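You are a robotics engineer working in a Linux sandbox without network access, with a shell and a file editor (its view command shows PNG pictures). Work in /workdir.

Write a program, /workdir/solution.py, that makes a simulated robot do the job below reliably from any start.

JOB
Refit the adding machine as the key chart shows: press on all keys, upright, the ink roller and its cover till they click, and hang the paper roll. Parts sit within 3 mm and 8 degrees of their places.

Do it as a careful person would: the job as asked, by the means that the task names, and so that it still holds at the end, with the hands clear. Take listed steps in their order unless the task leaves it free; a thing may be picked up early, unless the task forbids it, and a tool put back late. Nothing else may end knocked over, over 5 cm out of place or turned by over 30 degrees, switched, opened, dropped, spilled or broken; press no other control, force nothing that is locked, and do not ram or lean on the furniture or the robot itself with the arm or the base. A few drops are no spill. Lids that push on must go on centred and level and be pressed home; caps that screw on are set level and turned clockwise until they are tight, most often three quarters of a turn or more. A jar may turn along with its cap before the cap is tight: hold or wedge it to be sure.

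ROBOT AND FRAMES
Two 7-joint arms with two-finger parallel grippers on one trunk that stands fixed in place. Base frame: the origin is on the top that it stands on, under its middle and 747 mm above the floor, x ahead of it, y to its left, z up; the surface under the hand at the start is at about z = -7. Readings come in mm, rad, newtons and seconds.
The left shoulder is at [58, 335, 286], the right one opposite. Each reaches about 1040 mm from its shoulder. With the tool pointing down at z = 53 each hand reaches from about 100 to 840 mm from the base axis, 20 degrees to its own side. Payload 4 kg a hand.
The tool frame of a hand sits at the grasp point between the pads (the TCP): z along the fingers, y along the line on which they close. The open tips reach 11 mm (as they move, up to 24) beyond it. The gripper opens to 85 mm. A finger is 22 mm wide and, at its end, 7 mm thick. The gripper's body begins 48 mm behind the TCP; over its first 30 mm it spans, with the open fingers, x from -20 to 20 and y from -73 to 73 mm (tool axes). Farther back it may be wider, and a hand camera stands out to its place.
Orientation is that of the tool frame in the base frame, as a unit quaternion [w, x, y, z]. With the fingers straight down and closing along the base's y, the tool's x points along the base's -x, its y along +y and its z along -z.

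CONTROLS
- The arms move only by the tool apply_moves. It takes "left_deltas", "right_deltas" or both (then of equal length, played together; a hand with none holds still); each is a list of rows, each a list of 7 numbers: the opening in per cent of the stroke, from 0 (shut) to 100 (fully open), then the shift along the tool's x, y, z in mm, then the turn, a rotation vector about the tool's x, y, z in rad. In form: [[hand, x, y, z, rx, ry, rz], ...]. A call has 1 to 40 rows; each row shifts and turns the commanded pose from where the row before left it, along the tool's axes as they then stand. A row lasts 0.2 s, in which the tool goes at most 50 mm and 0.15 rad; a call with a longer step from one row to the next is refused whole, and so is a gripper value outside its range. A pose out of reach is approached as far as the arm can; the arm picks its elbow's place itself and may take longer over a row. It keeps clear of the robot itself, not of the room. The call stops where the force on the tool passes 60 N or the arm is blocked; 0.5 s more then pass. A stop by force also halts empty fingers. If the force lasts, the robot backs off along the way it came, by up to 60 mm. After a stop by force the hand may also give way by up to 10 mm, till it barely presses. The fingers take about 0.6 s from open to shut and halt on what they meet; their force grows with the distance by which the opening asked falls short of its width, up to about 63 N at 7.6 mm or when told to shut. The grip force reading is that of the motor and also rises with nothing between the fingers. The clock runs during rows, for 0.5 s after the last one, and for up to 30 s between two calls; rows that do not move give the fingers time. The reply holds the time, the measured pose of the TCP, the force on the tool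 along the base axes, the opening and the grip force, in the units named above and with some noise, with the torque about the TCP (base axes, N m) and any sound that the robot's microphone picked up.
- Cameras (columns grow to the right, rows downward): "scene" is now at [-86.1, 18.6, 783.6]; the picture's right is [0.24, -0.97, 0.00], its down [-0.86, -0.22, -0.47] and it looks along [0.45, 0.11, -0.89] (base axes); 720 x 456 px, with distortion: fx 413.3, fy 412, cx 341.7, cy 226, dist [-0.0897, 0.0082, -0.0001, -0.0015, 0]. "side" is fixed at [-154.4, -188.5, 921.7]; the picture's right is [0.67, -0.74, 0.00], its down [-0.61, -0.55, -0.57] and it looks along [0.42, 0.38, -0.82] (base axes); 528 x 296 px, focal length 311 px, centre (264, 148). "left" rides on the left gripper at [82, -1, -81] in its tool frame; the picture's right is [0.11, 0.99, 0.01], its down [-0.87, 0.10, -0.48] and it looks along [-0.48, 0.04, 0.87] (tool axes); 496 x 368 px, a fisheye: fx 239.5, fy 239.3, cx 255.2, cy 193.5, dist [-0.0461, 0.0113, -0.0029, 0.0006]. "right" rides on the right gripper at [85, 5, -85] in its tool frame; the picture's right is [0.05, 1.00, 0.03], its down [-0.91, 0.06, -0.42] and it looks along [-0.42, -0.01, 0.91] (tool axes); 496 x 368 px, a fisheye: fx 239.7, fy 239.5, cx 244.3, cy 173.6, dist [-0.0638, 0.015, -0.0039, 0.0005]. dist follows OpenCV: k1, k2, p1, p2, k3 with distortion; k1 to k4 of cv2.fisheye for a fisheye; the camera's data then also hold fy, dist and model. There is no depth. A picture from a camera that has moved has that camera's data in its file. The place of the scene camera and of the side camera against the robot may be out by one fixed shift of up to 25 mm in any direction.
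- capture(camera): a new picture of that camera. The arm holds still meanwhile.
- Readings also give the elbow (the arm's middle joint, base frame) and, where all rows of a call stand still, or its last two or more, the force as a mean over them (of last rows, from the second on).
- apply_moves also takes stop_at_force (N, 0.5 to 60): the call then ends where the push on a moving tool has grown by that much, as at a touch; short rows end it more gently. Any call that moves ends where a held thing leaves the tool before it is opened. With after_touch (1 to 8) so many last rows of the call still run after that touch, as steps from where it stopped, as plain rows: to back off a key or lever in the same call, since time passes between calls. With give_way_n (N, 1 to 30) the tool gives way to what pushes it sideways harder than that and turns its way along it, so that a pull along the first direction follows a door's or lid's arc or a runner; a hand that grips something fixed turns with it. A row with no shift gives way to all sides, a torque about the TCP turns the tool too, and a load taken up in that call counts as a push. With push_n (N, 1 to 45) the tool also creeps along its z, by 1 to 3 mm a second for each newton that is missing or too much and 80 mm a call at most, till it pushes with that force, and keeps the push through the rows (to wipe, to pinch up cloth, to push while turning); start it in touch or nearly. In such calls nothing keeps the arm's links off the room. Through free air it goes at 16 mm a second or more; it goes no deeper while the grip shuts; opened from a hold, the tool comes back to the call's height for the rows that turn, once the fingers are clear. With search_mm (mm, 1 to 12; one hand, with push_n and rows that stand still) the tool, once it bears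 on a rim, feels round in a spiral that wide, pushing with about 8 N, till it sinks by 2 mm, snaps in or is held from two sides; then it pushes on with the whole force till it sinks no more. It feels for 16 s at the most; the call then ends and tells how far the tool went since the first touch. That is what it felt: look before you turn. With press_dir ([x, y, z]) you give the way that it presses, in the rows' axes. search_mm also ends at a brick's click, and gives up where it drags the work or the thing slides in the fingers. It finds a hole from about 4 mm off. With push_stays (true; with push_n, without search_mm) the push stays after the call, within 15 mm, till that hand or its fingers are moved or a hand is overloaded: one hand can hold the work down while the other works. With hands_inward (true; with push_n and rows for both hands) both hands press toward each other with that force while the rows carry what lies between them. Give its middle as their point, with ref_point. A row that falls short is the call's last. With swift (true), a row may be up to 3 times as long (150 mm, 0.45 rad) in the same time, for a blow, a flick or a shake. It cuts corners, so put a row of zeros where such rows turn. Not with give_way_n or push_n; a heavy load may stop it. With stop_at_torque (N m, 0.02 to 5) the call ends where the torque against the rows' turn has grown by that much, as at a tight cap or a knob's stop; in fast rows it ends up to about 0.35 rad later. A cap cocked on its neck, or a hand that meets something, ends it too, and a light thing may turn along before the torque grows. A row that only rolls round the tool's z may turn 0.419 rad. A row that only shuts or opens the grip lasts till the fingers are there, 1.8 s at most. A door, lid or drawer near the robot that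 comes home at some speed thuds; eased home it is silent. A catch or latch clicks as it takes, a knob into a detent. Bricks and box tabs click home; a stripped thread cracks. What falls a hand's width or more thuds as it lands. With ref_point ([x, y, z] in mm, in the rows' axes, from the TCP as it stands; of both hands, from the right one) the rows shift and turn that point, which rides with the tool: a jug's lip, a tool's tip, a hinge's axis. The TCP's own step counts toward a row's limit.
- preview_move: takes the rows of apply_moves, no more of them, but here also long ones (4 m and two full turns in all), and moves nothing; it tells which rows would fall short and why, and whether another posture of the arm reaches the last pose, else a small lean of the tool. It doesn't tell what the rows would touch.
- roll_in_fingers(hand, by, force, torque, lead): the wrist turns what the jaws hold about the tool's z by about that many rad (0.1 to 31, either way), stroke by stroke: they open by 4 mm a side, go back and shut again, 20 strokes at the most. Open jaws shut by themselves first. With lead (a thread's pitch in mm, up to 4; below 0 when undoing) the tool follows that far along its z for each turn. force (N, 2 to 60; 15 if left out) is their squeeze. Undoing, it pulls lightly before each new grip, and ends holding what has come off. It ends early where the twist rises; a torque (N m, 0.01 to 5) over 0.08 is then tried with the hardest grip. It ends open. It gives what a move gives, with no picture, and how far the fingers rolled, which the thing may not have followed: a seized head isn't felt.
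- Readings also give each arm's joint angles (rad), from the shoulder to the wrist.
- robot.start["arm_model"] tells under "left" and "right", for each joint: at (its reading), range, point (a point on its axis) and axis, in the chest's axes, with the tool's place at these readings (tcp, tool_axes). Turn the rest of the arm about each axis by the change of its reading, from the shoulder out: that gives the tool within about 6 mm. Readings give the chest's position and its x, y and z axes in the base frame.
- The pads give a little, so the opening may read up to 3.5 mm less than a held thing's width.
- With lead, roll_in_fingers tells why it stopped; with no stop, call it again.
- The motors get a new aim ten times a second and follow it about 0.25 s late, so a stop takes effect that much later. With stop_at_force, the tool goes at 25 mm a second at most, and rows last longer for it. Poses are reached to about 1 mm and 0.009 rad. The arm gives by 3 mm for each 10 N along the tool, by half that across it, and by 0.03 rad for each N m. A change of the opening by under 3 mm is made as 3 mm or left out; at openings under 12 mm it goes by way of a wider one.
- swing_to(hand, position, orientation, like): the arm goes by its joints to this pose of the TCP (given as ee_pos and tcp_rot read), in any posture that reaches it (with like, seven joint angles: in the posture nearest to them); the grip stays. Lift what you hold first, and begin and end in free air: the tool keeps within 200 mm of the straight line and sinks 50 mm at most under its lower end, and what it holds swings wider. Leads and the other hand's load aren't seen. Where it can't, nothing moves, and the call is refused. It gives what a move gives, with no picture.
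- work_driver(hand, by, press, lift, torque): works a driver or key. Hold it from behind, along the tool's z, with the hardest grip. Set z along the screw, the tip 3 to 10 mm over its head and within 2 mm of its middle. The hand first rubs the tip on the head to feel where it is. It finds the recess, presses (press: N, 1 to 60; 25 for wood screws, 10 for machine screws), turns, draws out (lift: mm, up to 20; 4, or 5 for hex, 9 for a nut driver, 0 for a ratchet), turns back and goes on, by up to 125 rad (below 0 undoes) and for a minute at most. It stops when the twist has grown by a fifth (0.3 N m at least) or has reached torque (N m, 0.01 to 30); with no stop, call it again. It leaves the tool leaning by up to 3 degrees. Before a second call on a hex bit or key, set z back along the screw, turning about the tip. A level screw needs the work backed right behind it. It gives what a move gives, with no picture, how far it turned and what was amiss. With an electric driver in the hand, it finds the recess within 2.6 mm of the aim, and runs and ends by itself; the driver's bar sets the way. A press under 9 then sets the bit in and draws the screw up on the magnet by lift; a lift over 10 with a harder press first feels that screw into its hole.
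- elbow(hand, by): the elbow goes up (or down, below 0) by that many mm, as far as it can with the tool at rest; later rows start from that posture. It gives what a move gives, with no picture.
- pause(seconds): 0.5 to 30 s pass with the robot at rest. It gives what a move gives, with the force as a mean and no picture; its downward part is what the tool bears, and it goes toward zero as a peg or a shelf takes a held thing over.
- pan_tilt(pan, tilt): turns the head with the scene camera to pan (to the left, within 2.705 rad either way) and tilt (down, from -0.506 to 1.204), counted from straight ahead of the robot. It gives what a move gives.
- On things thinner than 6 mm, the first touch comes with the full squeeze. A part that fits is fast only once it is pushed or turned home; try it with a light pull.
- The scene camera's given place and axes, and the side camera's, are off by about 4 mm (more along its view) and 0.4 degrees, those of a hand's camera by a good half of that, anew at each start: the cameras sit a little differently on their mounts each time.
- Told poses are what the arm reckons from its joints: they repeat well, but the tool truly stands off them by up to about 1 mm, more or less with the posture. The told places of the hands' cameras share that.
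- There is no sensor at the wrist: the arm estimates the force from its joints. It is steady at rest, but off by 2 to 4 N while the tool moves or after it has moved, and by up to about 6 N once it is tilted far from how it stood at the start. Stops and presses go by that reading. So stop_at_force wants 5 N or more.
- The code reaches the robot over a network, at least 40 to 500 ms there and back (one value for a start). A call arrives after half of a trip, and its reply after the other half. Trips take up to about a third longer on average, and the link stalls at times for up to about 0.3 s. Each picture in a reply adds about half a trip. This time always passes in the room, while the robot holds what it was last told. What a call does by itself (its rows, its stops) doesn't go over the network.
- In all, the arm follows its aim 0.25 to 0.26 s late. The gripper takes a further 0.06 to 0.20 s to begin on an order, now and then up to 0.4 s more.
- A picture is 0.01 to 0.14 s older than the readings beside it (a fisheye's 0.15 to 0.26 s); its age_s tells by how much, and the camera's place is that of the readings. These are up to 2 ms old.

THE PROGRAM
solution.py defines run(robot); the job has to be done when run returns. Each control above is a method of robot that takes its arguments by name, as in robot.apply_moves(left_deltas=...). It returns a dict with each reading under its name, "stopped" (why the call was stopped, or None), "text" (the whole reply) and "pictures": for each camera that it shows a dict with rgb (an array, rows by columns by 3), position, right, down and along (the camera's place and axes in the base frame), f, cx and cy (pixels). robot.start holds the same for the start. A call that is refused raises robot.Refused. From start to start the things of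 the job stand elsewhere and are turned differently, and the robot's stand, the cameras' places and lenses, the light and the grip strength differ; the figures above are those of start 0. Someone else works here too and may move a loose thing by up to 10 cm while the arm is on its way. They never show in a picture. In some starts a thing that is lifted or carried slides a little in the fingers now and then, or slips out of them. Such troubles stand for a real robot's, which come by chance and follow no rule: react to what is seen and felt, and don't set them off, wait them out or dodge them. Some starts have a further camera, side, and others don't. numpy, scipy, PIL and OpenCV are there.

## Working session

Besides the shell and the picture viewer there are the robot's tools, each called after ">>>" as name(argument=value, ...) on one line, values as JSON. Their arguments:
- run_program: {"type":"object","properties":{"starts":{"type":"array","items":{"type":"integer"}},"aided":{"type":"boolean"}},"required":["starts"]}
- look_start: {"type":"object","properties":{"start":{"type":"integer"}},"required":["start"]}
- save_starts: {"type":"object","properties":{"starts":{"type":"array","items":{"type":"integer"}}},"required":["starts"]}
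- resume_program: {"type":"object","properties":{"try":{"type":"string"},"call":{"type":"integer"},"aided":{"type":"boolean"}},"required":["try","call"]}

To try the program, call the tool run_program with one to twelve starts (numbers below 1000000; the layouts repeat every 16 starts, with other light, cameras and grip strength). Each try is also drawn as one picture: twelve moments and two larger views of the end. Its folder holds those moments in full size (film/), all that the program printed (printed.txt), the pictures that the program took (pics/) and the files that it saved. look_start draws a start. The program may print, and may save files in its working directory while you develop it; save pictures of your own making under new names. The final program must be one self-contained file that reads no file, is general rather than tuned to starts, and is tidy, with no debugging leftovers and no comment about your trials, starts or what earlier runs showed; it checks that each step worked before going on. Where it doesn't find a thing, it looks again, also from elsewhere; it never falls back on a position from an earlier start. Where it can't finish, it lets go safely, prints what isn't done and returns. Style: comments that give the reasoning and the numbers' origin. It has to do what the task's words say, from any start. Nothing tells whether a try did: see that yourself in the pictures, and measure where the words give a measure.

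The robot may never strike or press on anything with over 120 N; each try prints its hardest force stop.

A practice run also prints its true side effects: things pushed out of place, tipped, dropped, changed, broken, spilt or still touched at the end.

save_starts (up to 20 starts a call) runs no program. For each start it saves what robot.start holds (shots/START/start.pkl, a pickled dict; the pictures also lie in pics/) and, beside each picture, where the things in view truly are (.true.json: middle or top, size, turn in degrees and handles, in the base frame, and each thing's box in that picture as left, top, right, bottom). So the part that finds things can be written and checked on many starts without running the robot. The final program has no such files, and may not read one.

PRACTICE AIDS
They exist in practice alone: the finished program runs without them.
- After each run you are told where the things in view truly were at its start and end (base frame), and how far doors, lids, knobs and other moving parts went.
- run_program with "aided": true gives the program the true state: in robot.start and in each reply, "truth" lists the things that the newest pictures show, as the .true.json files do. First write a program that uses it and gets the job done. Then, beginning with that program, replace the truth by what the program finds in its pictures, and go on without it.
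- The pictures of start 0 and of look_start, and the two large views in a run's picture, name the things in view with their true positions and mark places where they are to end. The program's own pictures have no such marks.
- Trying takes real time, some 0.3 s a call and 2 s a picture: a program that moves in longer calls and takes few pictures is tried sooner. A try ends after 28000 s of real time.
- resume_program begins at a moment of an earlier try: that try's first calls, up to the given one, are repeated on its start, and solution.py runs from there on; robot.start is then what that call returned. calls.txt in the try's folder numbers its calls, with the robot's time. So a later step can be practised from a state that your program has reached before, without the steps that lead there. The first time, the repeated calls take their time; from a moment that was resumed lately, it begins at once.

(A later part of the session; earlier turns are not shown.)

```bash
cd /workdir && ls && wc -l src/*.py && cat build.sh lg.sh
```

```text
build.sh
cal.pkl
collect.py
dev.py
devtail.py
ed.py
ex_lib.py
geo.py
lg.sh
mont.py
pics
runs
shots
sight.pkl
solution.py
src
src_old1
src_old2
start0
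t1.py
t10.py
t11.py
t12.py
t13.py
t14.py
t15.py
t16.py
t17.py
t18.py
t19.py
t2.py
t20.py
t21.py
t22.py
t23.py
t3.py
t30.py
t31.py
t32.py
t33.py
t34.py
t35.py
t36.py
t37.py
t38.py
t4.py
t40.py
t41.py
t42.py
t43.py
t44.py
t45.py
t46.py
t47.py
t48.py
t49.py
t5.py
t6.py
t7.py
t8.py
t9.py
tops.pkl
v
x0.pkl
x_drop.py
x_rel.py
   157 src/a_base.py
   174 src/b_arm.py
   162 src/c_edges.py
   183 src/d_machine.py
   226 src/e_fit.py
   383 src/f_parts.py
    64 src/g_chart.py
   138 src/h_desk.py
   349 src/i_hands.py
   443 src/j_job.py
  2279 total
#!/bin/sh
# ./build.sh dev | final
cd /workdir
if [ "$1" = final ]; then cat src/*.py | grep -v '#DEV' | sed 's/\bsay(/print(/' > solution.py; else cat src/*.py devtail.py $2 > solution.py; fi
python -c "import solution" && wc -l solution.py
#!/bin/sh
# lg.sh RUNPREFIX : setbacks of each run
for d in runs/$1*; do echo "== $d"; grep -E "SETBACK|STOP|HEARD|END|  new|moved|Error|say|DROP" $d/log.txt | grep -v "as much as was asked" | cut -c1-${2:-170}; done
```

```bash
cd /workdir && cat src/j_job.py
```

```text
# ----------------------------------------------------------------------------
# The job
# ----------------------------------------------------------------------------
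# Where the middles of the seated parts lie in the machine's frame at scale 1; the heights are found by touch.
KEY_HEIGHT = 40.4
SEATS = {"ink roller": (0, 96, 61.4), "cover": (0, 96, 61.5), "paper roll": (0, 160.2, 70.8)}


class Job(Scout):
    """Fetches the parts one by one and fits them."""

    def __init__(self, robot):
        super().__init__(robot)
        self.failures, self.tried_grasps, self.slides = [], [], collections.Counter()
        # A refused call, or a fit that a poor picture leaves without a solution, is a setback like any other.
        self.mishaps = (Setback, robot.Refused, ValueError, cv2.error)

    # --- Planning ---

    def seats(self, part):
        """The poses in the machine's frame at which a part sits right. Some look the same turned round."""
        if part.glyph:
            column, row = self.layout[part.name]
            middle, ways = [(column - 2) * PITCH, -row * PITCH, KEY_HEIGHT], {"0": 2, "point": 4}.get(part.name, 1)
        else:
            middle, ways = SEATS[part.name], 2
        spins = np.arange(-0.6, 0.61, 0.15) if isinstance(part, Roll) else [0]
        return [pose(self.machine.scale * np.array(middle), turn(Z * 2 * math.pi * way / ways) @ turn(X * spin))
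                for way in range(ways) for spin in spins]

    def best_seat(self, arm, hold):
        """The cost and the seat at which an arm best puts a part that it holds in this way, or None."""
        options = []
        for seat in self.seats(hold.part) if is_direct(hold) else []:
            tool = self.machine.frame @ seat @ hold.tool
            # The machine may yet shift a little, so the pose has to be in reach with some to spare.
            outward = 3 * unit((tool[:3, 3] - arm.shoulder) * [1, 1, 0])
            if all(arm.posture(shifted(tool, shift)) is not None for shift in (outward, -outward, 70 * Z)):
                room = self.desk.room(shifted(tool, 2 * Z), hold.width + 5)
                if room > -4:
                    options.append((0.3 * max(0, 4 - room) + norm(tool[:2, 2]), seat))
        return min(options, key=lambda option: option[0], default=None)

    def can_fit(self, arm, part):
        return any(self.best_seat(arm, hold) for hold in holds(part, leans=[0]))

    def advances(self, arm, hold, frame):
        """Whether a hold takes a part from a pose to its seat, or a quarter turn nearer to upright."""
        return bool(self.best_seat(arm, hold)) or turns_left(hold.part, rest_for(hold)) < turns_left(hold.part, frame)

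    def is_beyond(self, arm, spots):
        """Each arm keeps away from the other's foot, where that one is parked."""
        other = self.left if arm is self.right else self.right
        return (norm((spots - arm.shoulder)[..., :2]) > 590) | (norm((spots - other.shoulder)[..., :2]) < 190)

    def arm_for(self, sighting):
        def cost(arm):
            radius = norm((sighting.spot - arm.shoulder)[:2])       # within 250 mm the hand has to lean
            return self.is_beyond(arm, sighting.spot), not self.can_fit(arm, sighting.part), radius < 250, radius
        return min(self.arms, key=cost)

    def plan(self, seen, eye, skews):
        """The ways to pick a part up, the best first. The costs weigh room against lean, detours and turning."""
        arm, part, machine = self.arm, seen.part, self.machine
        relief = self.desk.relief(part.box(seen.frame).grown(2.5), eye)
        boxes = [box for box in (*machine.stems(), *machine.part_boxes()) if box.distance(seen.spot) < 60]
        grasps, upright = [], not turns_left(part, seen.frame)
        for hold in holds(part, seen.frame, skews=skews):
            tool = seen.frame @ hold.tool
            if arm.posture(tool) is None:
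                continue
            rooms = {play: self.room(arm, tool, hold.span + play, relief, boxes, APPROACH) for play in (9, 5)}
            cost, play = min((max(0, 4 - room) ** 2 / 3 + (9 - play) / 4, play) for play, room in rooms.items())
            seat = self.best_seat(arm, hold)
            cost += seat[0] if seat else 5 if upright or self.advances(arm, hold, seen.frame) else 9
            cost += hold.span / 30 + 4 * min(abs(hold.lean), 0.72) + 2 * abs(tool[2, 1])
            cost += 0.2 * abs(arm.posture(tool)[6] - arm.joints[6])
            cost += 4 * sum(np.all(np.array(gap_between(tool, tried)) < [15, 0.2]) for tried in self.tried_grasps)
            grasps.append(Grasp(cost, hold, tool, hold.span + play))
        return sorted(grasps, key=lambda grasp: grasp.cost)

    def choose(self, seen, eye):
        """A cramped part waits till its neighbours are gone; each failure makes it put up with less room."""
        for skews in ([0], SKEWS):
            for grasp in self.plan(seen, eye, skews)[:15]:
                if (grasp.cost < 12 + 12 * self.failed_at(seen.spot)
                        and self.allowed([grasp.tool @ pose(-50 * Z), grasp.tool])):
                    return grasp
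        raise Setback(f"there is no room yet to grip the {seen.part.name}")

    def failed_at(self, spot):
        return sum(norm((spot - other)[:2]) < 15 for other in self.failures)

    # --- Picking up ---

    def is_holding(self):
        """The pads give by up to 3.5 mm; empty jaws go on to the opening asked."""
        return self.load is not None and self.arm.gap > max(self.arm.opening + 0.8, self.load.width - 4)

    def pick(self, seen, eye):
        arm, part = self.arm, seen.part
        grasp = self.choose(seen, eye)
        hold = grasp.hold
        log("grasp", grasp.cost, hold.width, grasp.opening, "lean", hold.lean, arm.polar(grasp.tool, arm.posture(grasp.tool)))  #DEV
        self.tried_grasps.append(grasp.tool)
        arm.opening = grasp.opening
        self.travel(grasp.tool @ pose(-(clear_of(hold) + 40) * Z), arm.tool[2, 3] - self.desk.level + 13)
        if arm.feel(grasp.tool @ pose(-clear_of(hold) * Z), step=5):
            raise Setback(f"the hand met something above the {part.name}")
        arm.rest()
        self.check_place(seen, arm.look())
        if arm.feel(grasp.tool):
            # Just short of its depth, a fingertip has only met the board beside the part.
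            arm.rest()
            log("  short", (inverse(grasp.tool) @ arm.tool)[:3, 3])  #DEV
            if gap_between(arm.tool, grasp.tool)[0] > 2.5:
                raise Setback(f"the hand met something beside the {part.name}")
        else:
            arm.rest()
            arm.reach(grasp.tool, 0.5)
        # The pads centre the part between them and square it up; along them it stays where it is.
        error = (inverse(grasp.tool) @ arm.tool)[:3, 3]
        self.load = hold._replace(tool=hold.tool @ pose(error * [1, 0, 1]))
        arm.grip(hold.width - handling(part).squeeze)
        log("  gap", arm.gap, hold.width, arm.reply[arm.side + "_gripper_force"], error)  #DEV
        if not self.is_holding() or arm.gap > hold.width + 2.2:
            self.release()
            raise Missing(f"the fingers did not close on the {part.name}")
        lift = unit(Z + uppermost(seen.frame, part.size)[0][:3, 2])
        if seen.spot[2] > self.desk.level + 35 and arm.feel(shifted(arm.tool, 12 * lift), 15):
            self.release()
            raise Setback(f"the {part.name} is stuck")
        if not arm.move([shifted(arm.tool, 30 * lift)], step=10, still=0):
            raise Setback(arm.reply["stopped"])
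        self.desk.cells[self.desk.around(seen.spot, part.size[:2].min() / 2)] = self.desk.BARE

    def check_place(self, seen, view):
        """Checks that a part still lies between the fingers: no place near by may match the picture clearly better."""
        shifts = plane_grid(np.eye(4), 17, 17, 1.0).reshape(-1, 3)
        scores = contour_match(view, seen.part, seen.frame, [shifted(seen.frame, shift) for shift in shifts])
        there = scores[norm(shifts) < 2.3 + 0.5 * self.failed_at(seen.spot)].max()
        log("  there", there, scores.max() - there, shifts[scores.argmax()], bool(mark(view, "pre", seen.part, seen.frame)))  #DEV
        if there < max(0.3, scores.max() - 0.15):
            raise Missing(f"the {seen.part.name} has been moved")

    def check_hold(self, view):
        """Checks that the part has not slid along the pads or swung between them."""
        part, frame = self.load.part, view.tool @ inverse(self.load.tool)
        if not self.is_holding():
            raise Setback(f"the {part.name} slipped out")
        pads = view.tool @ pose(Z * (tip_reach(self.load.width) - 3))
        slides = np.array(list(itertools.product(np.arange(-8, 9) * 0.75, np.arange(-2, 9) * 0.75, np.arange(-3, 4) / 10)))
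        frames = [pads @ pose([x, 0, z], turn(Y * swing)) @ inverse(pads) @ frame for x, z, swing in slides]
        scores = contour_match(view, part, frame, frames)
        gain = scores.max() - scores[np.all(np.abs(slides) < [0.8, 1.6, 0.01], 1)].max()
        log("  hold", gain, slides[scores.argmax()], bool(mark(view, "held", part, frame)))  #DEV
        # If it seems to slide time after time, the picture misleads, and the touch at the seat has to tell.
        if gain > 0.15 and self.slides[part] < 2:
            self.slides[part] += 1
            raise Setback(f"the {part.name} slid in the fingers")

    # --- Putting down ---

    def release(self):
        """Opens the fingers a little and draws them back off the part."""
        hold, self.load = self.load, None
        self.arm.grip(max(hold.width, self.arm.gap) + 5)
        self.arm.move([self.arm.tool @ pose(-(clear_of(hold) + 4) * Z)], step=10)

    def landing(self, shunned):
        """A pose for the held part on a clear spot, with room for this hand and for the grasp that is to follow."""
        arm, desk, hold = self.arm, self.desk, self.load
        taker = next((other for other in (arm, *self.arms) if self.can_fit(other, hold.part)), arm)
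        way = pose(rotation=rest_for(hold))
        onward = [other for other in holds(hold.part, way, [0]) if self.advances(taker, other, way)]
        size = np.abs(way[:3, :3] @ hold.part.size)
        spots, clear = desk.clearings()
        clear = np.minimum(clear, self.machine.shape("deck").distance(spots) - 10)
        usable = clear > size[:2].max() / 2 + 4
        for user in (arm, taker):
            usable &= (norm((spots - user.shoulder)[:, :2]) > 275) & ~self.is_beyond(user, spots)
        for spot in (*shunned, *self.failures, *(seen.spot for seen in self.sightings)):
            usable &= norm((spots - spot)[:, :2]) > 30
        costs = (norm(spots - arm.tool[:3, 3]) + norm(spots - self.machine.frame[:3, 3])
                 - 25 * np.minimum(clear, size[:2].max() / 2 + 30))
        relief, best = desk.relief(), (-10, None)

        def room(user, tool, width):
            return -99 if self.is_cramped(tool) else self.room(user, tool, width + 7, relief, approach=APPROACH[::2])

        facing = heading(arm.tool[:3, 1]) - heading((way @ hold.tool)[:3, 1])
        for spot, angle in itertools.product(spots[usable][np.argsort(costs[usable])][:80], sorted(ROLLS, key=abs)):
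            frame = pose(spot + Z * size[2] / 2, turn(Z * (facing + angle))) @ way
            merit = min(room(arm, frame @ hold.tool, hold.width) - 3, 0)
            if merit > best[0]:
                merit -= 3 * all(room(taker, frame @ other.tool, other.width) < 3 for other in onward)
                best = max(best, (merit, frame), key=lambda option: option[0])
            if merit == 0:
                break
        if best[1] is None:
            raise Setback(f"there is no free spot for the {hold.part.name}")
        return best[1]

    def set_down(self):
        """Sets the held part flat on the desk, to be gripped anew."""
        arm, desk, hold = self.arm, self.desk, self.load
        shunned, radius = [], hold.part.size.max() / 2
        for _ in range(4):
            frame = self.landing(shunned)
            tool, spot = frame @ hold.tool, frame[:3, 3]
            shunned.append(spot)
            self.travel(shifted(tool, 60 * Z), CRUISE + radius)
            view = arm.look()
            desk.seen_from[desk.around(spot, radius + 20)] = np.inf
            desk.note(view, [box.grown(5) for box in self.carried(view)])
            if np.mean(desk.cells[desk.around(spot, radius + 8)] == desk.TAKEN) > 0.06 * len(shunned):
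                continue
            arm.reach(shifted(tool, 30 * Z))
            touched = arm.feel(shifted(tool, -10 * Z), 7)
            arm.rest()
            log("set down", hold.part.name, touched, arm.tool[:3, 3] - tool[:3, 3], spot, turns_left(hold.part, frame))  #DEV
            if not self.is_holding():
                raise Setback(f"the {hold.part.name} slipped out")
            if touched and arm.tool[2, 3] < tool[2, 3] + BOARD + 6:
                self.sightings.append(Sighting(1.1, hold.part, arm.tool @ inverse(hold.tool)))
                desk.cells[desk.around(spot, radius)] = desk.TAKEN
                self.release()
                return
        raise Setback(f"the {hold.part.name} did not come down on the desk")

    def bring(self):
        """Carries the held part to just above its seat, by sight. Returns the seat."""
        arm, machine, hold = self.arm, self.machine, self.load
        low = min(hold.part.size[2], 28) + 5
        for _ in range(3):
            _, seat = self.best_seat(arm, hold) or (None, None)
            if seat is None:
                raise Setback(f"the seat of the {hold.part.name} is out of the {arm.side} arm's reach")
            for height in (max(low + 30, CRUISE - (seat @ hold.tool)[2, 3]), low):
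                self.travel(machine.frame @ shifted(seat, Z * height) @ hold.tool, CRUISE if height > low else 0)
                view = arm.look()
                self.check_hold(view)
                if not self.follow_machine(view):
                    break
            else:
                return seat
            self.find_machine()
        raise Setback("the machine does not show clearly past the hand")

    def fit(self):
        """Sets the held part on its seat and presses it home."""
        arm, machine, hold = self.arm, self.machine, self.load
        part, seat = hold.part, self.bring()
        home, entry, clicks = machine.frame @ seat @ hold.tool, handling(part).entry, arm.clicks
        arm.reach(shifted(home, Z * (entry + 3)), 0.4)
        # A fingertip would wedge in the gap beside a fitted key and lift the machine, so it stops at that key's top.
        hemmed = part.glyph and self.desk.room(home, hold.width + 5, boxes=machine.part_boxes()) < 0.5
        floor = (hold.tool[2, 3] - tip_reach(hold.width) - part.size[2] / 2) + 0.7 if hemmed else 10
        touched = arm.feel(shifted(home, -floor * Z), 6 if isinstance(part, Roll) else 10, step=2)
        arm.rest()
        proud = arm.tool[2, 3] - home[2, 3]
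        log("  landed", part.name, touched, arm.tool[:3, 3] - home[:3, 3], arm.force, arm.clicks - clicks, arm.gap)  #DEV
        # A part that stands 6 mm proud rests on top of its stem, peg or plinth, or beside the forks' notches.
        if not (touched or hemmed) or not self.is_holding() or (proud > 6 and arm.clicks == clicks):
            raise Setback(f"the {part.name} did not go onto its seat")
        self.release()
        if not isinstance(part, Roll):
            self.press(part, seat, proud, clicks)
        machine.fitted[part] = seat

    def press(self, part, seat, proud, clicks):
        """Presses a part with the shut fingertips, harder each time, till it clicks."""
        arm = self.arm
        arm.grip(0)
        axes = turn(swing_between(arm.tool[:3, 2], -Z)) @ arm.tool[:3, :3]
        home = pose((self.machine.frame @ seat @ part.top)[:3, 3] + Z * tip_reach(0), axes)
        arm.reach(shifted(home, Z * (proud + 4)), 1.0)
        for force in (15, 28, 40, 50, 57):      # the fits take up to 42 N, and the arm gives by 3 mm for each 10 N
            touched = arm.feel(shifted(home, -Z * (8 + force / 2.5)), force, step=2)
            log("  press", force, touched, arm.tool[:3, 3] - home[:3, 3], arm.clicks - clicks)  #DEV
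            if arm.clicks > clicks or not touched or arm.tool[2, 3] > home[2, 3] + 6:
                break
        height = arm.tool[2, 3] - home[2, 3]
        arm.move([shifted(home, 25 * Z)], step=15, still=0)
        # Without the sound, a part that lies as low as its seat under the full force is home all the same.
        if not touched or not -4 < height < (3 if arm.clicks > clicks else 0):
            raise Lost(f"the {part.name} did not click home")

    # --- The whole ---

    def fetch(self, sighting):
        """Takes the part at a sighting to its seat or, if it cannot be held for that, to a better spot."""
        self.sightings.remove(sighting)
        try:
            self.use(self.arm_for(sighting))
            seen, eye = self.inspect(sighting, Sighting.SURE - 0.06 * self.failed_at(sighting.spot))
            sighting = seen
            if seen.part in self.due():
                self.pick(seen, eye)
                (self.fit if self.best_seat(self.arm, self.load) else self.set_down)()
            else:
                self.sightings.append(seen)
        except self.mishaps as mishap:
            say(f"Setback: {mishap}.")
            log("SETBACK", mishap, self.arm.tool[:3, 3], self.arm.gap, "" if isinstance(mishap, Setback) else traceback.format_exc())  #DEV
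            self.failures.append(sighting.spot)
            if self.load or isinstance(mishap, Lost):
                self.recover(sighting.part)
            elif not isinstance(mishap, Missing):
                self.sightings.append(sighting)
                self.rise()
            elif sighting.score > Sighting.SURE:
                self.recover(sighting.part, sighting.spot)

    def rise(self):
        arm = self.arm
        if arm.tool[2, 3] < self.desk.level + CRUISE - 10:
            back = shifted(arm.tool, 10 * Z) if self.load else arm.tool @ pose(-25 * Z)
            arm.move([back, shifted(back, Z * max(0, self.desk.level + CRUISE - back[2, 3]))], step=20)

    def recover(self, part, spot=None):
        """Sets a part down if it is still held. Otherwise looks for it round a spot, or under the hand."""
        for roll in (None, -1.6, 1.6):
            try:
                self.rise()
                if self.is_holding():
                    self.set_down()
                    return
                self.load, spot = None, self.arm.tool[:3, 3] if spot is None else spot
                new = [seen for seen in self.search(spot, roll) if paint_of(seen.part) == paint_of(part)]
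                log("  new", [(s.part.name, round(float(s.score), 2), *s.spot.round().astype(int).tolist()) for s in new])  #DEV
                if new:
                    new[0].score += 1       # it is fetched next, as it may lie in the other parts' way
                    return
            except self.mishaps as mishap:
                say(f"Setback: {mishap}.")
                log("SETBACK2", mishap, self.arm.gap, "" if isinstance(mishap, Setback) else traceback.format_exc())  #DEV
        if self.is_holding():
            raise Setback(f"the {part.name} could not be set down")
        self.load = None

    def due(self):
        """The parts of the first step that is not done: the keys, then roller, cover and roll."""
        loose = self.loose_parts()
        return [part for part in loose if part.glyph] or loose[:1]

    def next_sighting(self):
        """Sure sightings come first, then those that failed least, and the hands change over as seldom as may be."""
        kinds = {(paint_of(part), bool(part.glyph)) for part in self.due()}
        options = [seen for seen in self.sightings if (paint_of(seen.part), bool(seen.part.glyph)) in kinds
                   and self.failed_at(seen.spot) < (5 if seen.score > Sighting.SURE else 2)]
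        return min(options, default=None, key=lambda seen: (
            seen.score < Sighting.SURE, self.failed_at(seen.spot) // 2, self.arm_for(seen) is not self.arm,
            self.failed_at(seen.spot), -seen.score))

    def review(self):
        """Looks at the fitted parts from above. What does not show on its seat counts as loose again."""
        machine = self.machine
        for part_of, middle in ((True, [0, -37, STEM_TOP]), (False, [0, 125, 70])):
            doubted = [part for part in machine.fitted if bool(part.glyph) == part_of]
            for roll in (None, -1.6, 1.6):
                if doubted:
                    view = self.look_at(place(machine.frame, machine.scale * np.array(middle)), 190, 35, roll)
                    if not self.follow_machine(view):
                        self.find_machine()
                        continue
                    doubted = [part for part in doubted if not self.shows_seated(part, view)]
            for part in doubted:
                say(f"The {part.name} does not show on its seat.")
                log("SETBACK not seated", part.name)  #DEV
                self.recover(part, (machine.frame @ machine.fitted.pop(part))[:3, 3])

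    def shows_seated(self, part, view):
        frame = self.machine.frame @ self.machine.fitted[part]
        log("  review", part.name, likeness(part, frame, view), bool(mark(view, "review")))  #DEV
        if part.name == "ink roller" and self.parts["cover"] in self.machine.fitted:
            return True
        return likeness(part, frame, view) > 0.6

    def prepare(self):
        for arm in self.arms:
            self.park(arm)
        self.overview()
        for arm in (self.right, self.left):
            self.use(arm)
            for tries_left in range(3, -1, -1):
                try:
                    self.calibrate()
                    break
                except self.mishaps as mishap:
                    say(f"Setback: {mishap}.")
                    log("SETBACK", mishap)  #DEV
                    if not tries_left:
                        raise
            self.survey()

    def work(self):
        surveys = 0
        for _ in range(6 * len(self.parts)):
            if not self.due():
                return
            sighting, keys_due = self.next_sighting(), bool(self.due()[0].glyph)
            if sighting:
                self.fetch(sighting)
                if not self.due() or (keys_due and not self.due()[0].glyph):
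                    self.review()
            elif surveys < 3:
                surveys += 1
                self.failures.clear()
                for arm in sorted(self.arms, key=lambda arm: arm is not self.arm):
                    self.use(arm)
                    self.find_machine()
                    self.search(self.machine.frame[:3, 3])
                    self.survey(1.6 * surveys)
            else:
                return

    def leave(self):
        """Lets go of anything still held, low over whatever is under it, and takes the hand away."""
        if self.is_holding():
            self.arm.feel(shifted(self.arm.tool, Z * (self.desk.level - self.arm.tool[2, 3])), step=5)
            self.release()
        if self.arm:
            self.park(self.arm)

    def run(self):
        for steps in ((self.prepare, self.work), (self.leave,)):
            try:
                for step in steps:
                    step()
            except self.mishaps as mishap:
                print(f"Stopped: {mishap}.")
                log(traceback.format_exc())  #DEV
        left = [part.name for part in self.loose_parts()] if self.parts else ["everything"]
        print(f"Not fitted: {', '.join(left)}." if left else "All parts are fitted.")


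def run(robot):
    robot = dev_start(robot)  #DEV
    Job(robot).run()
    dev_end(_S["job"])  #DEV
```

```bash
cd /workdir && cat src/i_hands.py
```

```text
# ----------------------------------------------------------------------------
# Ways to hold the parts
# ----------------------------------------------------------------------------
Handling = collections.namedtuple("Handling", "depth squeeze entry")
# depth: how far the fingertips go below the part's top. squeeze: how much narrower than the part the jaws
# are told to be. entry: how far above its seat the part first meets its stem, peg or fork.
# The gaps between keys are narrower than a finger. So a key is held only by its top 4.5 mm, which lets it
# onto its stem by 2.5 mm before the fingertips land on its neighbours.
KEY_HANDLING = Handling(4.5, 6.0, 7.4)
HANDLING = {"ink roller": Handling(9.0, 5.5, 8.0), "cover": Handling(14.0, 4.5, 24.0),
            "paper roll": Handling(32.0, 3.0, 15.0)}
WIDEST = 55.0       # wider than this, the open hand finds no room between other things
LEANS = (0, -0.25, 0.25, -0.45, 0.45, -0.6, 0.6, -0.72, 0.72)       # about the closing line; above 0 the camera rises
# A part is turned over by gripping it at one of these leans and setting it down at the other, 90 degrees on.
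# The camera needs more room above the desk than the back of the hand does.
TURNING_LEANS = (55 * DEG, -35 * DEG)

SKEWS = (-0.45, -0.22, 0.22, 0.45)      # a part that cannot be gripped square is taken by two corners, and set down

# tool: its pose in the part's frame. width: of the part. span: what the jaws have to clear, more if they are askew.
Hold = collections.namedtuple("Hold", "part tool width span lean")
Grasp = collections.namedtuple("Grasp", "cost hold tool opening")


def handling(part):
    return HANDLING.get(part.name, KEY_HANDLING)


def turns_left(part, frame):
    """How often a part that lies at a pose has to be turned by a quarter to stand upright."""
    up = np.abs(frame[2, :3]).argmax()
    if up == 2:
        return 0 if frame[2, 2] > 0 else 2
    return 1 if part.size[1 - up] < WIDEST else 2


def holds(part, frame=np.eye(4), leans=LEANS, skews=(0,)):
    """The ways to take a part that lies at a pose."""
    lying, size = uppermost(frame, part.size)
    for quarter, skew in itertools.product(range(0, 4, 2 if isinstance(part, Roll) else 1), skews):
        length, width = size[quarter % 2], size[1 - quarter % 2]
        top = inverse(frame) @ lying @ pose(Z * size[2] / 2, turn(Z * (quarter * math.pi / 2 + skew)) @ FINGERS_DOWN)
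        span = width * math.cos(skew) + min(length, 1.6 * FINGER_WIDTH) * abs(math.sin(skew))
        tips = {}
        for lean in leans:
            # A leaning pad holds with its low corner, so that goes 2 mm deeper, and toward the part's middle.
            sink = handling(part).depth + 2 * bool(lean) - FINGER_WIDTH / 2 * abs(math.sin(lean))
            tips[lean] = pose([6 * math.sin(lean), 0, sink], turn(Y * lean))
        for lean in TURNING_LEANS if turns_left(part, frame) else ():
            # A bite of 6 mm into a key's edge keeps the pads' corners 3 mm above the desk at both leans.
            bite = 6 + 0.7 * (size.min() - 15)
            tips[lean] = pose(-X * math.copysign(length / 2, lean), turn(Y * lean)) @ pose(Z * bite)
        if width < WIDEST:
            for lean, tip in tips.items():
                yield Hold(part, top @ tip @ pose(-Z * tip_reach(width)), width, span, lean)


def rest_for(hold):
    """The turn with which a held part is best set on the desk: as nearly upright as the hand can lean."""
    corners = place(hold.tool, [[x, 0, tip_reach(hold.width)] for x in (-FINGER_WIDTH / 2, FINGER_WIDTH / 2)])

    def cost(way):
        tool = way @ hold.tool[:3, :3]
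        lean = math.atan2(tool[2, 0], -tool[2, 2])
        fingers_first = np.min(corners @ way[2]) < 1.5 - abs(way[2] @ hold.part.size) / 2
        return fingers_first or abs(tool[2, 1]) > 0.1 or not -0.75 < lean < 1.0, turns_left(hold.part, way), abs(lean)
    return min(CUBE_TURNS, key=cost)


def is_direct(hold):
    """Whether a part is held straight from its top, as it has to be to go onto the machine."""
    return hold.tool[2, 2] < -0.99 and hold.span == hold.width


def clear_of(hold):
    """How far the hand has to draw back for the fingers to be off the part."""
    return max(handling(hold.part).depth, 0.6 * hold.part.size.min() * bool(hold.lean)) + 6


# ----------------------------------------------------------------------------
# Getting about and looking
# ----------------------------------------------------------------------------
CRUISE = 140.0      # the TCP's height over the desk at which a held key clears the forks by 15 mm
ELBOW_RADIUS = 55.0
APPROACH = (0, 20, 45)      # distances from a grasp at which the way in is checked
ROLLS = np.arange(-2.8, 2.81, 0.4)


class Scout:
    """Moves the hands about, one at a time, and keeps track of where things are."""

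    def __init__(self, robot):
        self.robot = robot
        self.left, self.right = self.arms = [Arm(robot, side) for side in ("left", "right")]
        self.arm = None         # the one at work; the other is parked
        self.load = None        # its hold on what it carries
        self.desk = self.machine = None
        self.layout, self.parts, self.sightings = {}, {}, []

    def unwind(self, arm):
        """The first and third joints creep against each other as the arm works; a swing sets them back."""
        if abs(arm.joints[2]) > 0.6:
            bearing, *_, roll = arm.polar(arm.tool, arm.joints)
            aloft = arm.from_polar([bearing, 330, 380, 0, 0, np.clip(roll, -2.6, 2.6)])
            if self.desk:
                aloft = arm.from_polar([np.clip(bearing, -0.3, 0.3), 330, 300, 0, 0, np.clip(roll, -2.6, 2.6)])
                self.travel(aloft)
            arm.unfold(aloft)

    def park(self, arm):
        side = np.sign(arm.shoulder[1])
        self.unwind(arm)
        arm.follow(arm.route(arm.from_polar([0.5 * side, 270, 330, 0, 0, -0.8 * side]), 330))

    def use(self, arm):
        if self.arm not in (arm, None):
            self.park(self.arm)
        self.arm = arm
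        self.unwind(arm)

    def travel(self, goal, height=CRUISE, tolerance=4.0):
        """Takes the hand to a pose by way of a height over the desk, or higher if something is in the way."""
        arm, desk = self.arm, self.desk
        if arm.posture(goal) is None:
            raise Setback(f"a pose is out of the {arm.side} arm's reach")
        gap = max(arm.gap, arm.opening)
        least = min(6, desk.room(arm.tool, gap) - 1, desk.room(goal, gap) - 1)
        routes = []
        for rise in (0, 60, 140, 220):
            route = arm.route(goal, desk.level + height + rise)
            routes.append((min(desk.room(tool, gap) for tool in route), route))
            if routes[-1][0] >= least:
                break
        arm.follow(max(routes, key=lambda option: option[0])[1])
        arm.reach(goal, tolerance)

    def room(self, arm, tool, gap, relief=(), boxes=(), approach=(0,)):
        """How far an arm stays from everything at a pose and on the way in; -99 if that is out of reach."""
        postures = [arm.posture(tool @ pose(-back * Z)) for back in approach]
        if any(angles is None for angles in postures):
            return -99
        elbow = [wall.distance(arm.elbow_at(postures[0])) - ELBOW_RADIUS for wall in self.desk.walls]
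        return min(elbow + [self.desk.room(tool @ pose(-back * Z), gap, relief, boxes) for back in approach])

    def is_cramped(self, tool):
        """Whether the hand comes so near an arm's foot or the mast that the robot may refuse the pose."""
        points = place(tool, [[0, 0, 0], [85, 0, -85]])
        return any(norm((points - post)[:, :2]).min() < 200 for post in (self.left.shoulder, self.right.shoulder, -50 * X))

    def allowed(self, poses):
        return not self.is_cramped(poses[-1]) or self.arm.can_follow(
            self.arm.route(poses[0], self.desk.level + CRUISE) + poses[1:])

    def carried(self, view):
        """The boxes that cover what the hand holds in a view."""
        if not self.load:
            return []
        part, frame = self.load.part, view.tool @ inverse(self.load.tool)
        return [Box(frame, np.ptp(part.corners(np.eye(4)), axis=0) + 5)]

    def look_at(self, spot, distance, ahead=0.0, roll=None, apart=(), flank=None):
        """A view of a spot from a distance above it. With ahead, the spot lies that far toward the fingers.

        The view is from another direction than those of the views named under apart. Given the normal
        of a flank, the hand dips its camera to face that.
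        """
        arm, desk = self.arm, self.desk
        if not self.load:
            arm.opening = STROKE
        roll = arm.sense * arm.joints[6] if roll is None else roll
        outward, options = turn(Z * heading(spot - arm.shoulder)), []
        dipped = FINGERS_DOWN if flank is None else FINGERS_DOWN @ turn(-0.5 * Y)
        for angle, lean, extra in itertools.product([roll, *ROLLS], np.arange(-0.3, 0.75, 0.15), (0, 25, 50, 90)):
            axes = outward @ turn(Y * lean) @ turn(Z * angle) @ dipped
            tool = pose(spot - axes @ (arm.mount[:3, 3] * [1, 0, 1] + [-ahead, 0, distance + extra]), axes)
            sight = unit(place(tool, arm.mount[:3, 3]) - spot)
            if (sight[2] > 0.5 and (flank is None or sight @ flank > 0.65)
                    and all(norm(sight - unit(view.eye - spot)) > 0.28 for view in apart)):
                options.append((0.3 * abs(angle - roll) + 4 * abs(lean) + extra / 50, tool))
        for _, tool in sorted(options, key=lambda option: option[0]):
            # The fingertips stay above everything that lies about, wherever that may have been moved.
            high = place(tool, hand_points(round(arm.opening))[0])[:, 2].min() > max(desk.level + 62, spot[2] + 30)
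            if high and self.room(arm, tool, arm.opening) > 8 and self.allowed([tool]):
                self.travel(tool, 0 if norm((arm.tool[:3, 3] - spot)[:2]) < 120 else CRUISE, 25)
                return arm.look()
        raise Setback(f"the {arm.side} hand finds no place to look from")

    # --- The machine ---

    def overview(self):
        """Finds the machine and reads the chart with the head's camera."""
        for pan, tilt in ((0.15, 1.05), (0.35, 0.95), (-0.1, 0.95), (0.15, 0.8)):
            self.robot.pan_tilt(pan=pan, tilt=tilt)
            self.robot.pause(seconds=0.5)
            view = View(self.robot.capture(camera="scene")["pictures"]["scene"])
            score, machine = spot(Machine(), view, X * 330, 300, np.arange(0, 360, 5) * DEG, (0.95, 1.03), 4.0)
            chart = Chart.find(view)
            self.layout, legible = chart.read(view)
            log("overview", score, legible, machine.frame[:3, 3])  #DEV
            if score > 0.33 and legible > 0.75:
                self.machine, self.desk = machine, Desk(machine, chart, self.arms)
                return
        raise Setback("the machine and its chart were not found")

    def calibrate(self):
        """Measures the machine and the working hand's camera."""
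        arm, machine = self.arm, self.machine
        side, before = np.sign(arm.shoulder[1]), machine.frame[:3, 3]
        finger_views = []
        for roll in (0.3 * side, -0.6 * side):      # there the fingers show against wood
            self.travel(arm.from_polar([-0.15 * side, 330, 170, 0, 0, roll]))
            finger_views.append(arm.look())
        # Two heights at one roll give the scale; the other rolls tell how the camera is turned.
        views = []
        for distance, roll in ((330, -2.4), (160, -2.4), (200, -0.8), (200, 0.8)):
            views.append(self.look_at(place(machine.frame, [0, -20, STEM_TOP]), distance, 55, roll * side))
            if len(views) == 1:
                machine.frame = machine.seek(views[0], 130, 30 * DEG, [machine.scale]).frame
        measured = copy.copy(machine)
        arm.mount = calibrate(measured, views, finger_views)
        machine.frame, machine.scale = measured.frame, measured.scale
        arm.tints = machine.tints(views)
        log("calibrated", arm.side, machine.frame[:3, 3], heading(machine.frame[:3, 0]) / DEG, machine.scale * 267, arm.mount[:3, 3] - arm.told_mount[:3, 3], *arm.tints, calibrate.debug)  #DEV
        # The head's camera is off by one shift of up to 25 mm, for the chart as for the machine.
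        if not self.parts and norm(machine.frame[:3, 3] - before) < 35:
            self.desk.chart.frame = shifted(self.desk.chart.frame, machine.frame[:3, 3] - before)
        self.parts = self.parts or catalogue(machine.scale)
        for view in (*finger_views, *views[1:]):
            view.tints = arm.tints
            self.desk.note(view)

    def follow_machine(self, view):
        """Corrects the machine's pose by a view. Tells whether it was seen where it was expected."""
        before = self.machine.frame
        support = self.machine.track(view, self.carried(view))
        log("  track", support, self.machine.frame[:3, 3] - before[:3, 3], gap_between(before, self.machine.frame)[1] / DEG)  #DEV
        if support < 0.33:
            self.machine.frame = before
        return support >= 0.33

    def find_machine(self):
        """Finds the machine again after it has been moved: from high up, then from near."""
        machine, before = self.machine, self.machine.frame
        for roll in (None, -1.6, 1.6):
            for distance, span, play in ((330, 130, 30 * DEG), (230, 12, 2.5 * DEG)):
                view = self.look_at(place(machine.frame, [0, 0, STEM_TOP]), distance, 15, roll)
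                machine.frame = machine.seek(view, span, play, [machine.scale], self.carried(view)).frame
            if self.follow_machine(view):
                log("machine moved", machine.frame[:3, 3] - before[:3, 3], gap_between(before, machine.frame)[1] / DEG)  #DEV
                return
            machine.frame = before
        raise Setback("the machine was not found again")

    # --- The parts ---

    def loose_parts(self):
        return [part for part in self.parts.values() if part not in self.machine.fitted]

    def scan(self, view, middle, radius):
        """Enters a view in the map, and returns the loose parts that it shows round a point."""
        desk, machine, parts = self.desk, self.machine, self.loose_parts()
        desk.note(view)
        middle = np.array([*middle[:2], desk.level])
        blockers = [*desk.solids(), *machine.part_boxes()]
        found = (spot_parts(view, parts, middle + Z * BOARD / 2, radius, blockers)
                 + spot_strays(view, parts, middle + Z * desk.HEIGHT, radius, blockers))
        found = [seen for seen, astray in zip(found, desk.on_fixtures([seen.spot for seen in found]))
                 if not astray or seen.score > 0.85]
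        # What has fallen on the machine shows among its own pale parts, or hides a fitted key's legend.
        top = machine.box(0, 17, 46, (170, 244, 0.1))
        if top.distance(middle) < radius + 46:
            pale = [part.box(machine.frame @ seat).grown(1.5) for part, seat in machine.fitted.items()
                    if not part.glyph or likeness(part, machine.frame @ seat, view) > 0.6]
            pale += [machine.shape("display").grown(1)]
            found += [seen for seen in spot_strays(view, parts, middle + Z * 46 * machine.scale, radius, pale)
                      if top.distance(seen.spot) < 1]
        return distinct(found)

    def search(self, spot, roll=None):
        """Looks round a spot. Returns the sightings that are new."""
        view = self.look_at(np.array([*spot[:2], self.desk.level]), 260, 65, roll)
        found = self.scan(view, spot, 190)
        new = [seen for seen in found if all(norm(seen.spot - old.spot) > 12 for old in self.sightings)]
        self.sightings = distinct(self.sightings + found)
        return new

    def survey(self, turned=0.0):
        """Looks over the working arm's half of the desk, in two rings round its foot."""
        arm = self.arm
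        side = np.sign(arm.shoulder[1])
        for bearing, radius in ((-1.0, 300), (-0.45, 370), (0.05, 380), (0.4, 390), (0.7, 220), (1.2, 110), (-0.4, 140)):
            try:
                self.search(arm.shoulder + radius * turn(Z * side * bearing)[:, 0], -side * (2.4 - turned))
            except Setback as setback:
                say(f"One look was left out: {setback}.")
            self.desk.find_walls()
        log("survey", [(s.part.name, round(float(s.score), 2), *s.spot.round().astype(int).tolist()) for s in self.sightings])  #DEV

    def inspect(self, sighting, least):
        """Measures what lies at a sighting from close by. Returns the result and the eye of the top view."""
        desk, machine, paint = self.desk, self.machine, paint_of(sighting.part)
        distance = max(desk.level + 160 - sighting.spot[2], 135)
        top = self.look_at(sighting.spot, distance, 8 + 0.3 * sighting.part.size.max())
        near = [seen for seen in self.scan(top, sighting.spot, 25) if paint_of(seen.part) == paint]
        if not near:
            raise Missing(f"the {sighting.part.name} is not where it was seen")
        seen = max(near, key=lambda other: other.score - norm(other.spot - sighting.spot) / 50)
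        alike = [part for part in self.loose_parts()
                 if paint_of(part) == paint and bool(part.glyph) == bool(seen.part.glyph)]
        on_machine = machine.shape("deck").distance(seen.spot - 25 * Z) < 8 and seen.spot[2] > desk.level + 35
        groups = [[box for box in boxes if box.distance(seen.spot) < 45]
                  for boxes in (machine.stems(), machine.part_boxes(), [machine.shape("display")])]
        gauge = Gauge([top], desk.solids(), [group for group in groups if group and on_machine])
        found = None
        if seen.part.glyph and seen.score > 0.6:
            gauge.views.append(self.look_at(seen.spot, distance, 85, apart=[top]))
            if paint_share(gauge.views[1], seen.part, seen.spot) < 0.1:
                raise Missing(f"the {seen.part.name} has been moved")
            found = gauge.upright_key(seen, [key for key in alike if kind(key) == kind(seen.part)])
        if not found or found.score < Sighting.SURE:
            gauge.views = [top]
            found = self.inspect_all_round(gauge, Sighting(0, seen.part, pose(seen.spot, sighting.frame[:3, :3])), alike)
        mark(top, "seen", found.part, found.frame, len(gauge.views))  #DEV
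        log("seen", found.part.name, seen.score, found.score, found.spot - Z * desk.level, heading(found.frame[:3, 0]) / DEG, "tilt", math.acos(np.clip(found.frame[2, 2], -1, 1)) / DEG)  #DEV
        if found.score < least:
            raise Missing(f"the {seen.part.name} did not show in all views")
        return found, top.eye

    def inspect_all_round(self, gauge, seen, alike):
        """Measures a part that shows no legend, and finds the face on which it lies."""
        for roll in np.array([2.4, 0.8, -0.8, -2.4]) * np.copysign(1, self.arm.sense * self.arm.joints[6]):
            with contextlib.suppress(Setback):      # a side from which it cannot be seen is left out
                gauge.views.append(self.look_at(seen.spot, 150, 125, roll, gauge.views))
        outline = gauge.outline(seen, alike)
        if isinstance(outline.part, Roll):
            return gauge.confirmed(outline)
        ways = gauge.ways(outline, alike, seen.frame)
        log("  ways", [(round(float(w.score), 2), w.part.name, *w.frame[:3, 2].round(1).tolist()) for w in ways[:8:2]])  #DEV
        rival = next(way for way in ways if way.frame[:3, 2] @ ways[0].frame[:3, 2] < 0.5)
        lying = [way.frame[:3, 2] for way in (ways[0], rival) if abs(way.frame[2, 2]) < 0.7]
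        if lying and rival.score > ways[0].score - 1:
            for flank in (lying[0], -lying[0]):
                with contextlib.suppress(Setback):
                    gauge.views.append(self.look_at(outline.spot, 130, 70, flank=flank))
            ways = gauge.ways(gauge.fits([outline], 3, (1, 0))[0], alike, seen.frame)
            log("  ways", len(gauge.views), [(round(float(w.score), 2), w.part.name, *w.frame[:3, 2].round(1).tolist()) for w in ways[:8:2]])  #DEV
        return gauge.confirmed(ways[0])
```

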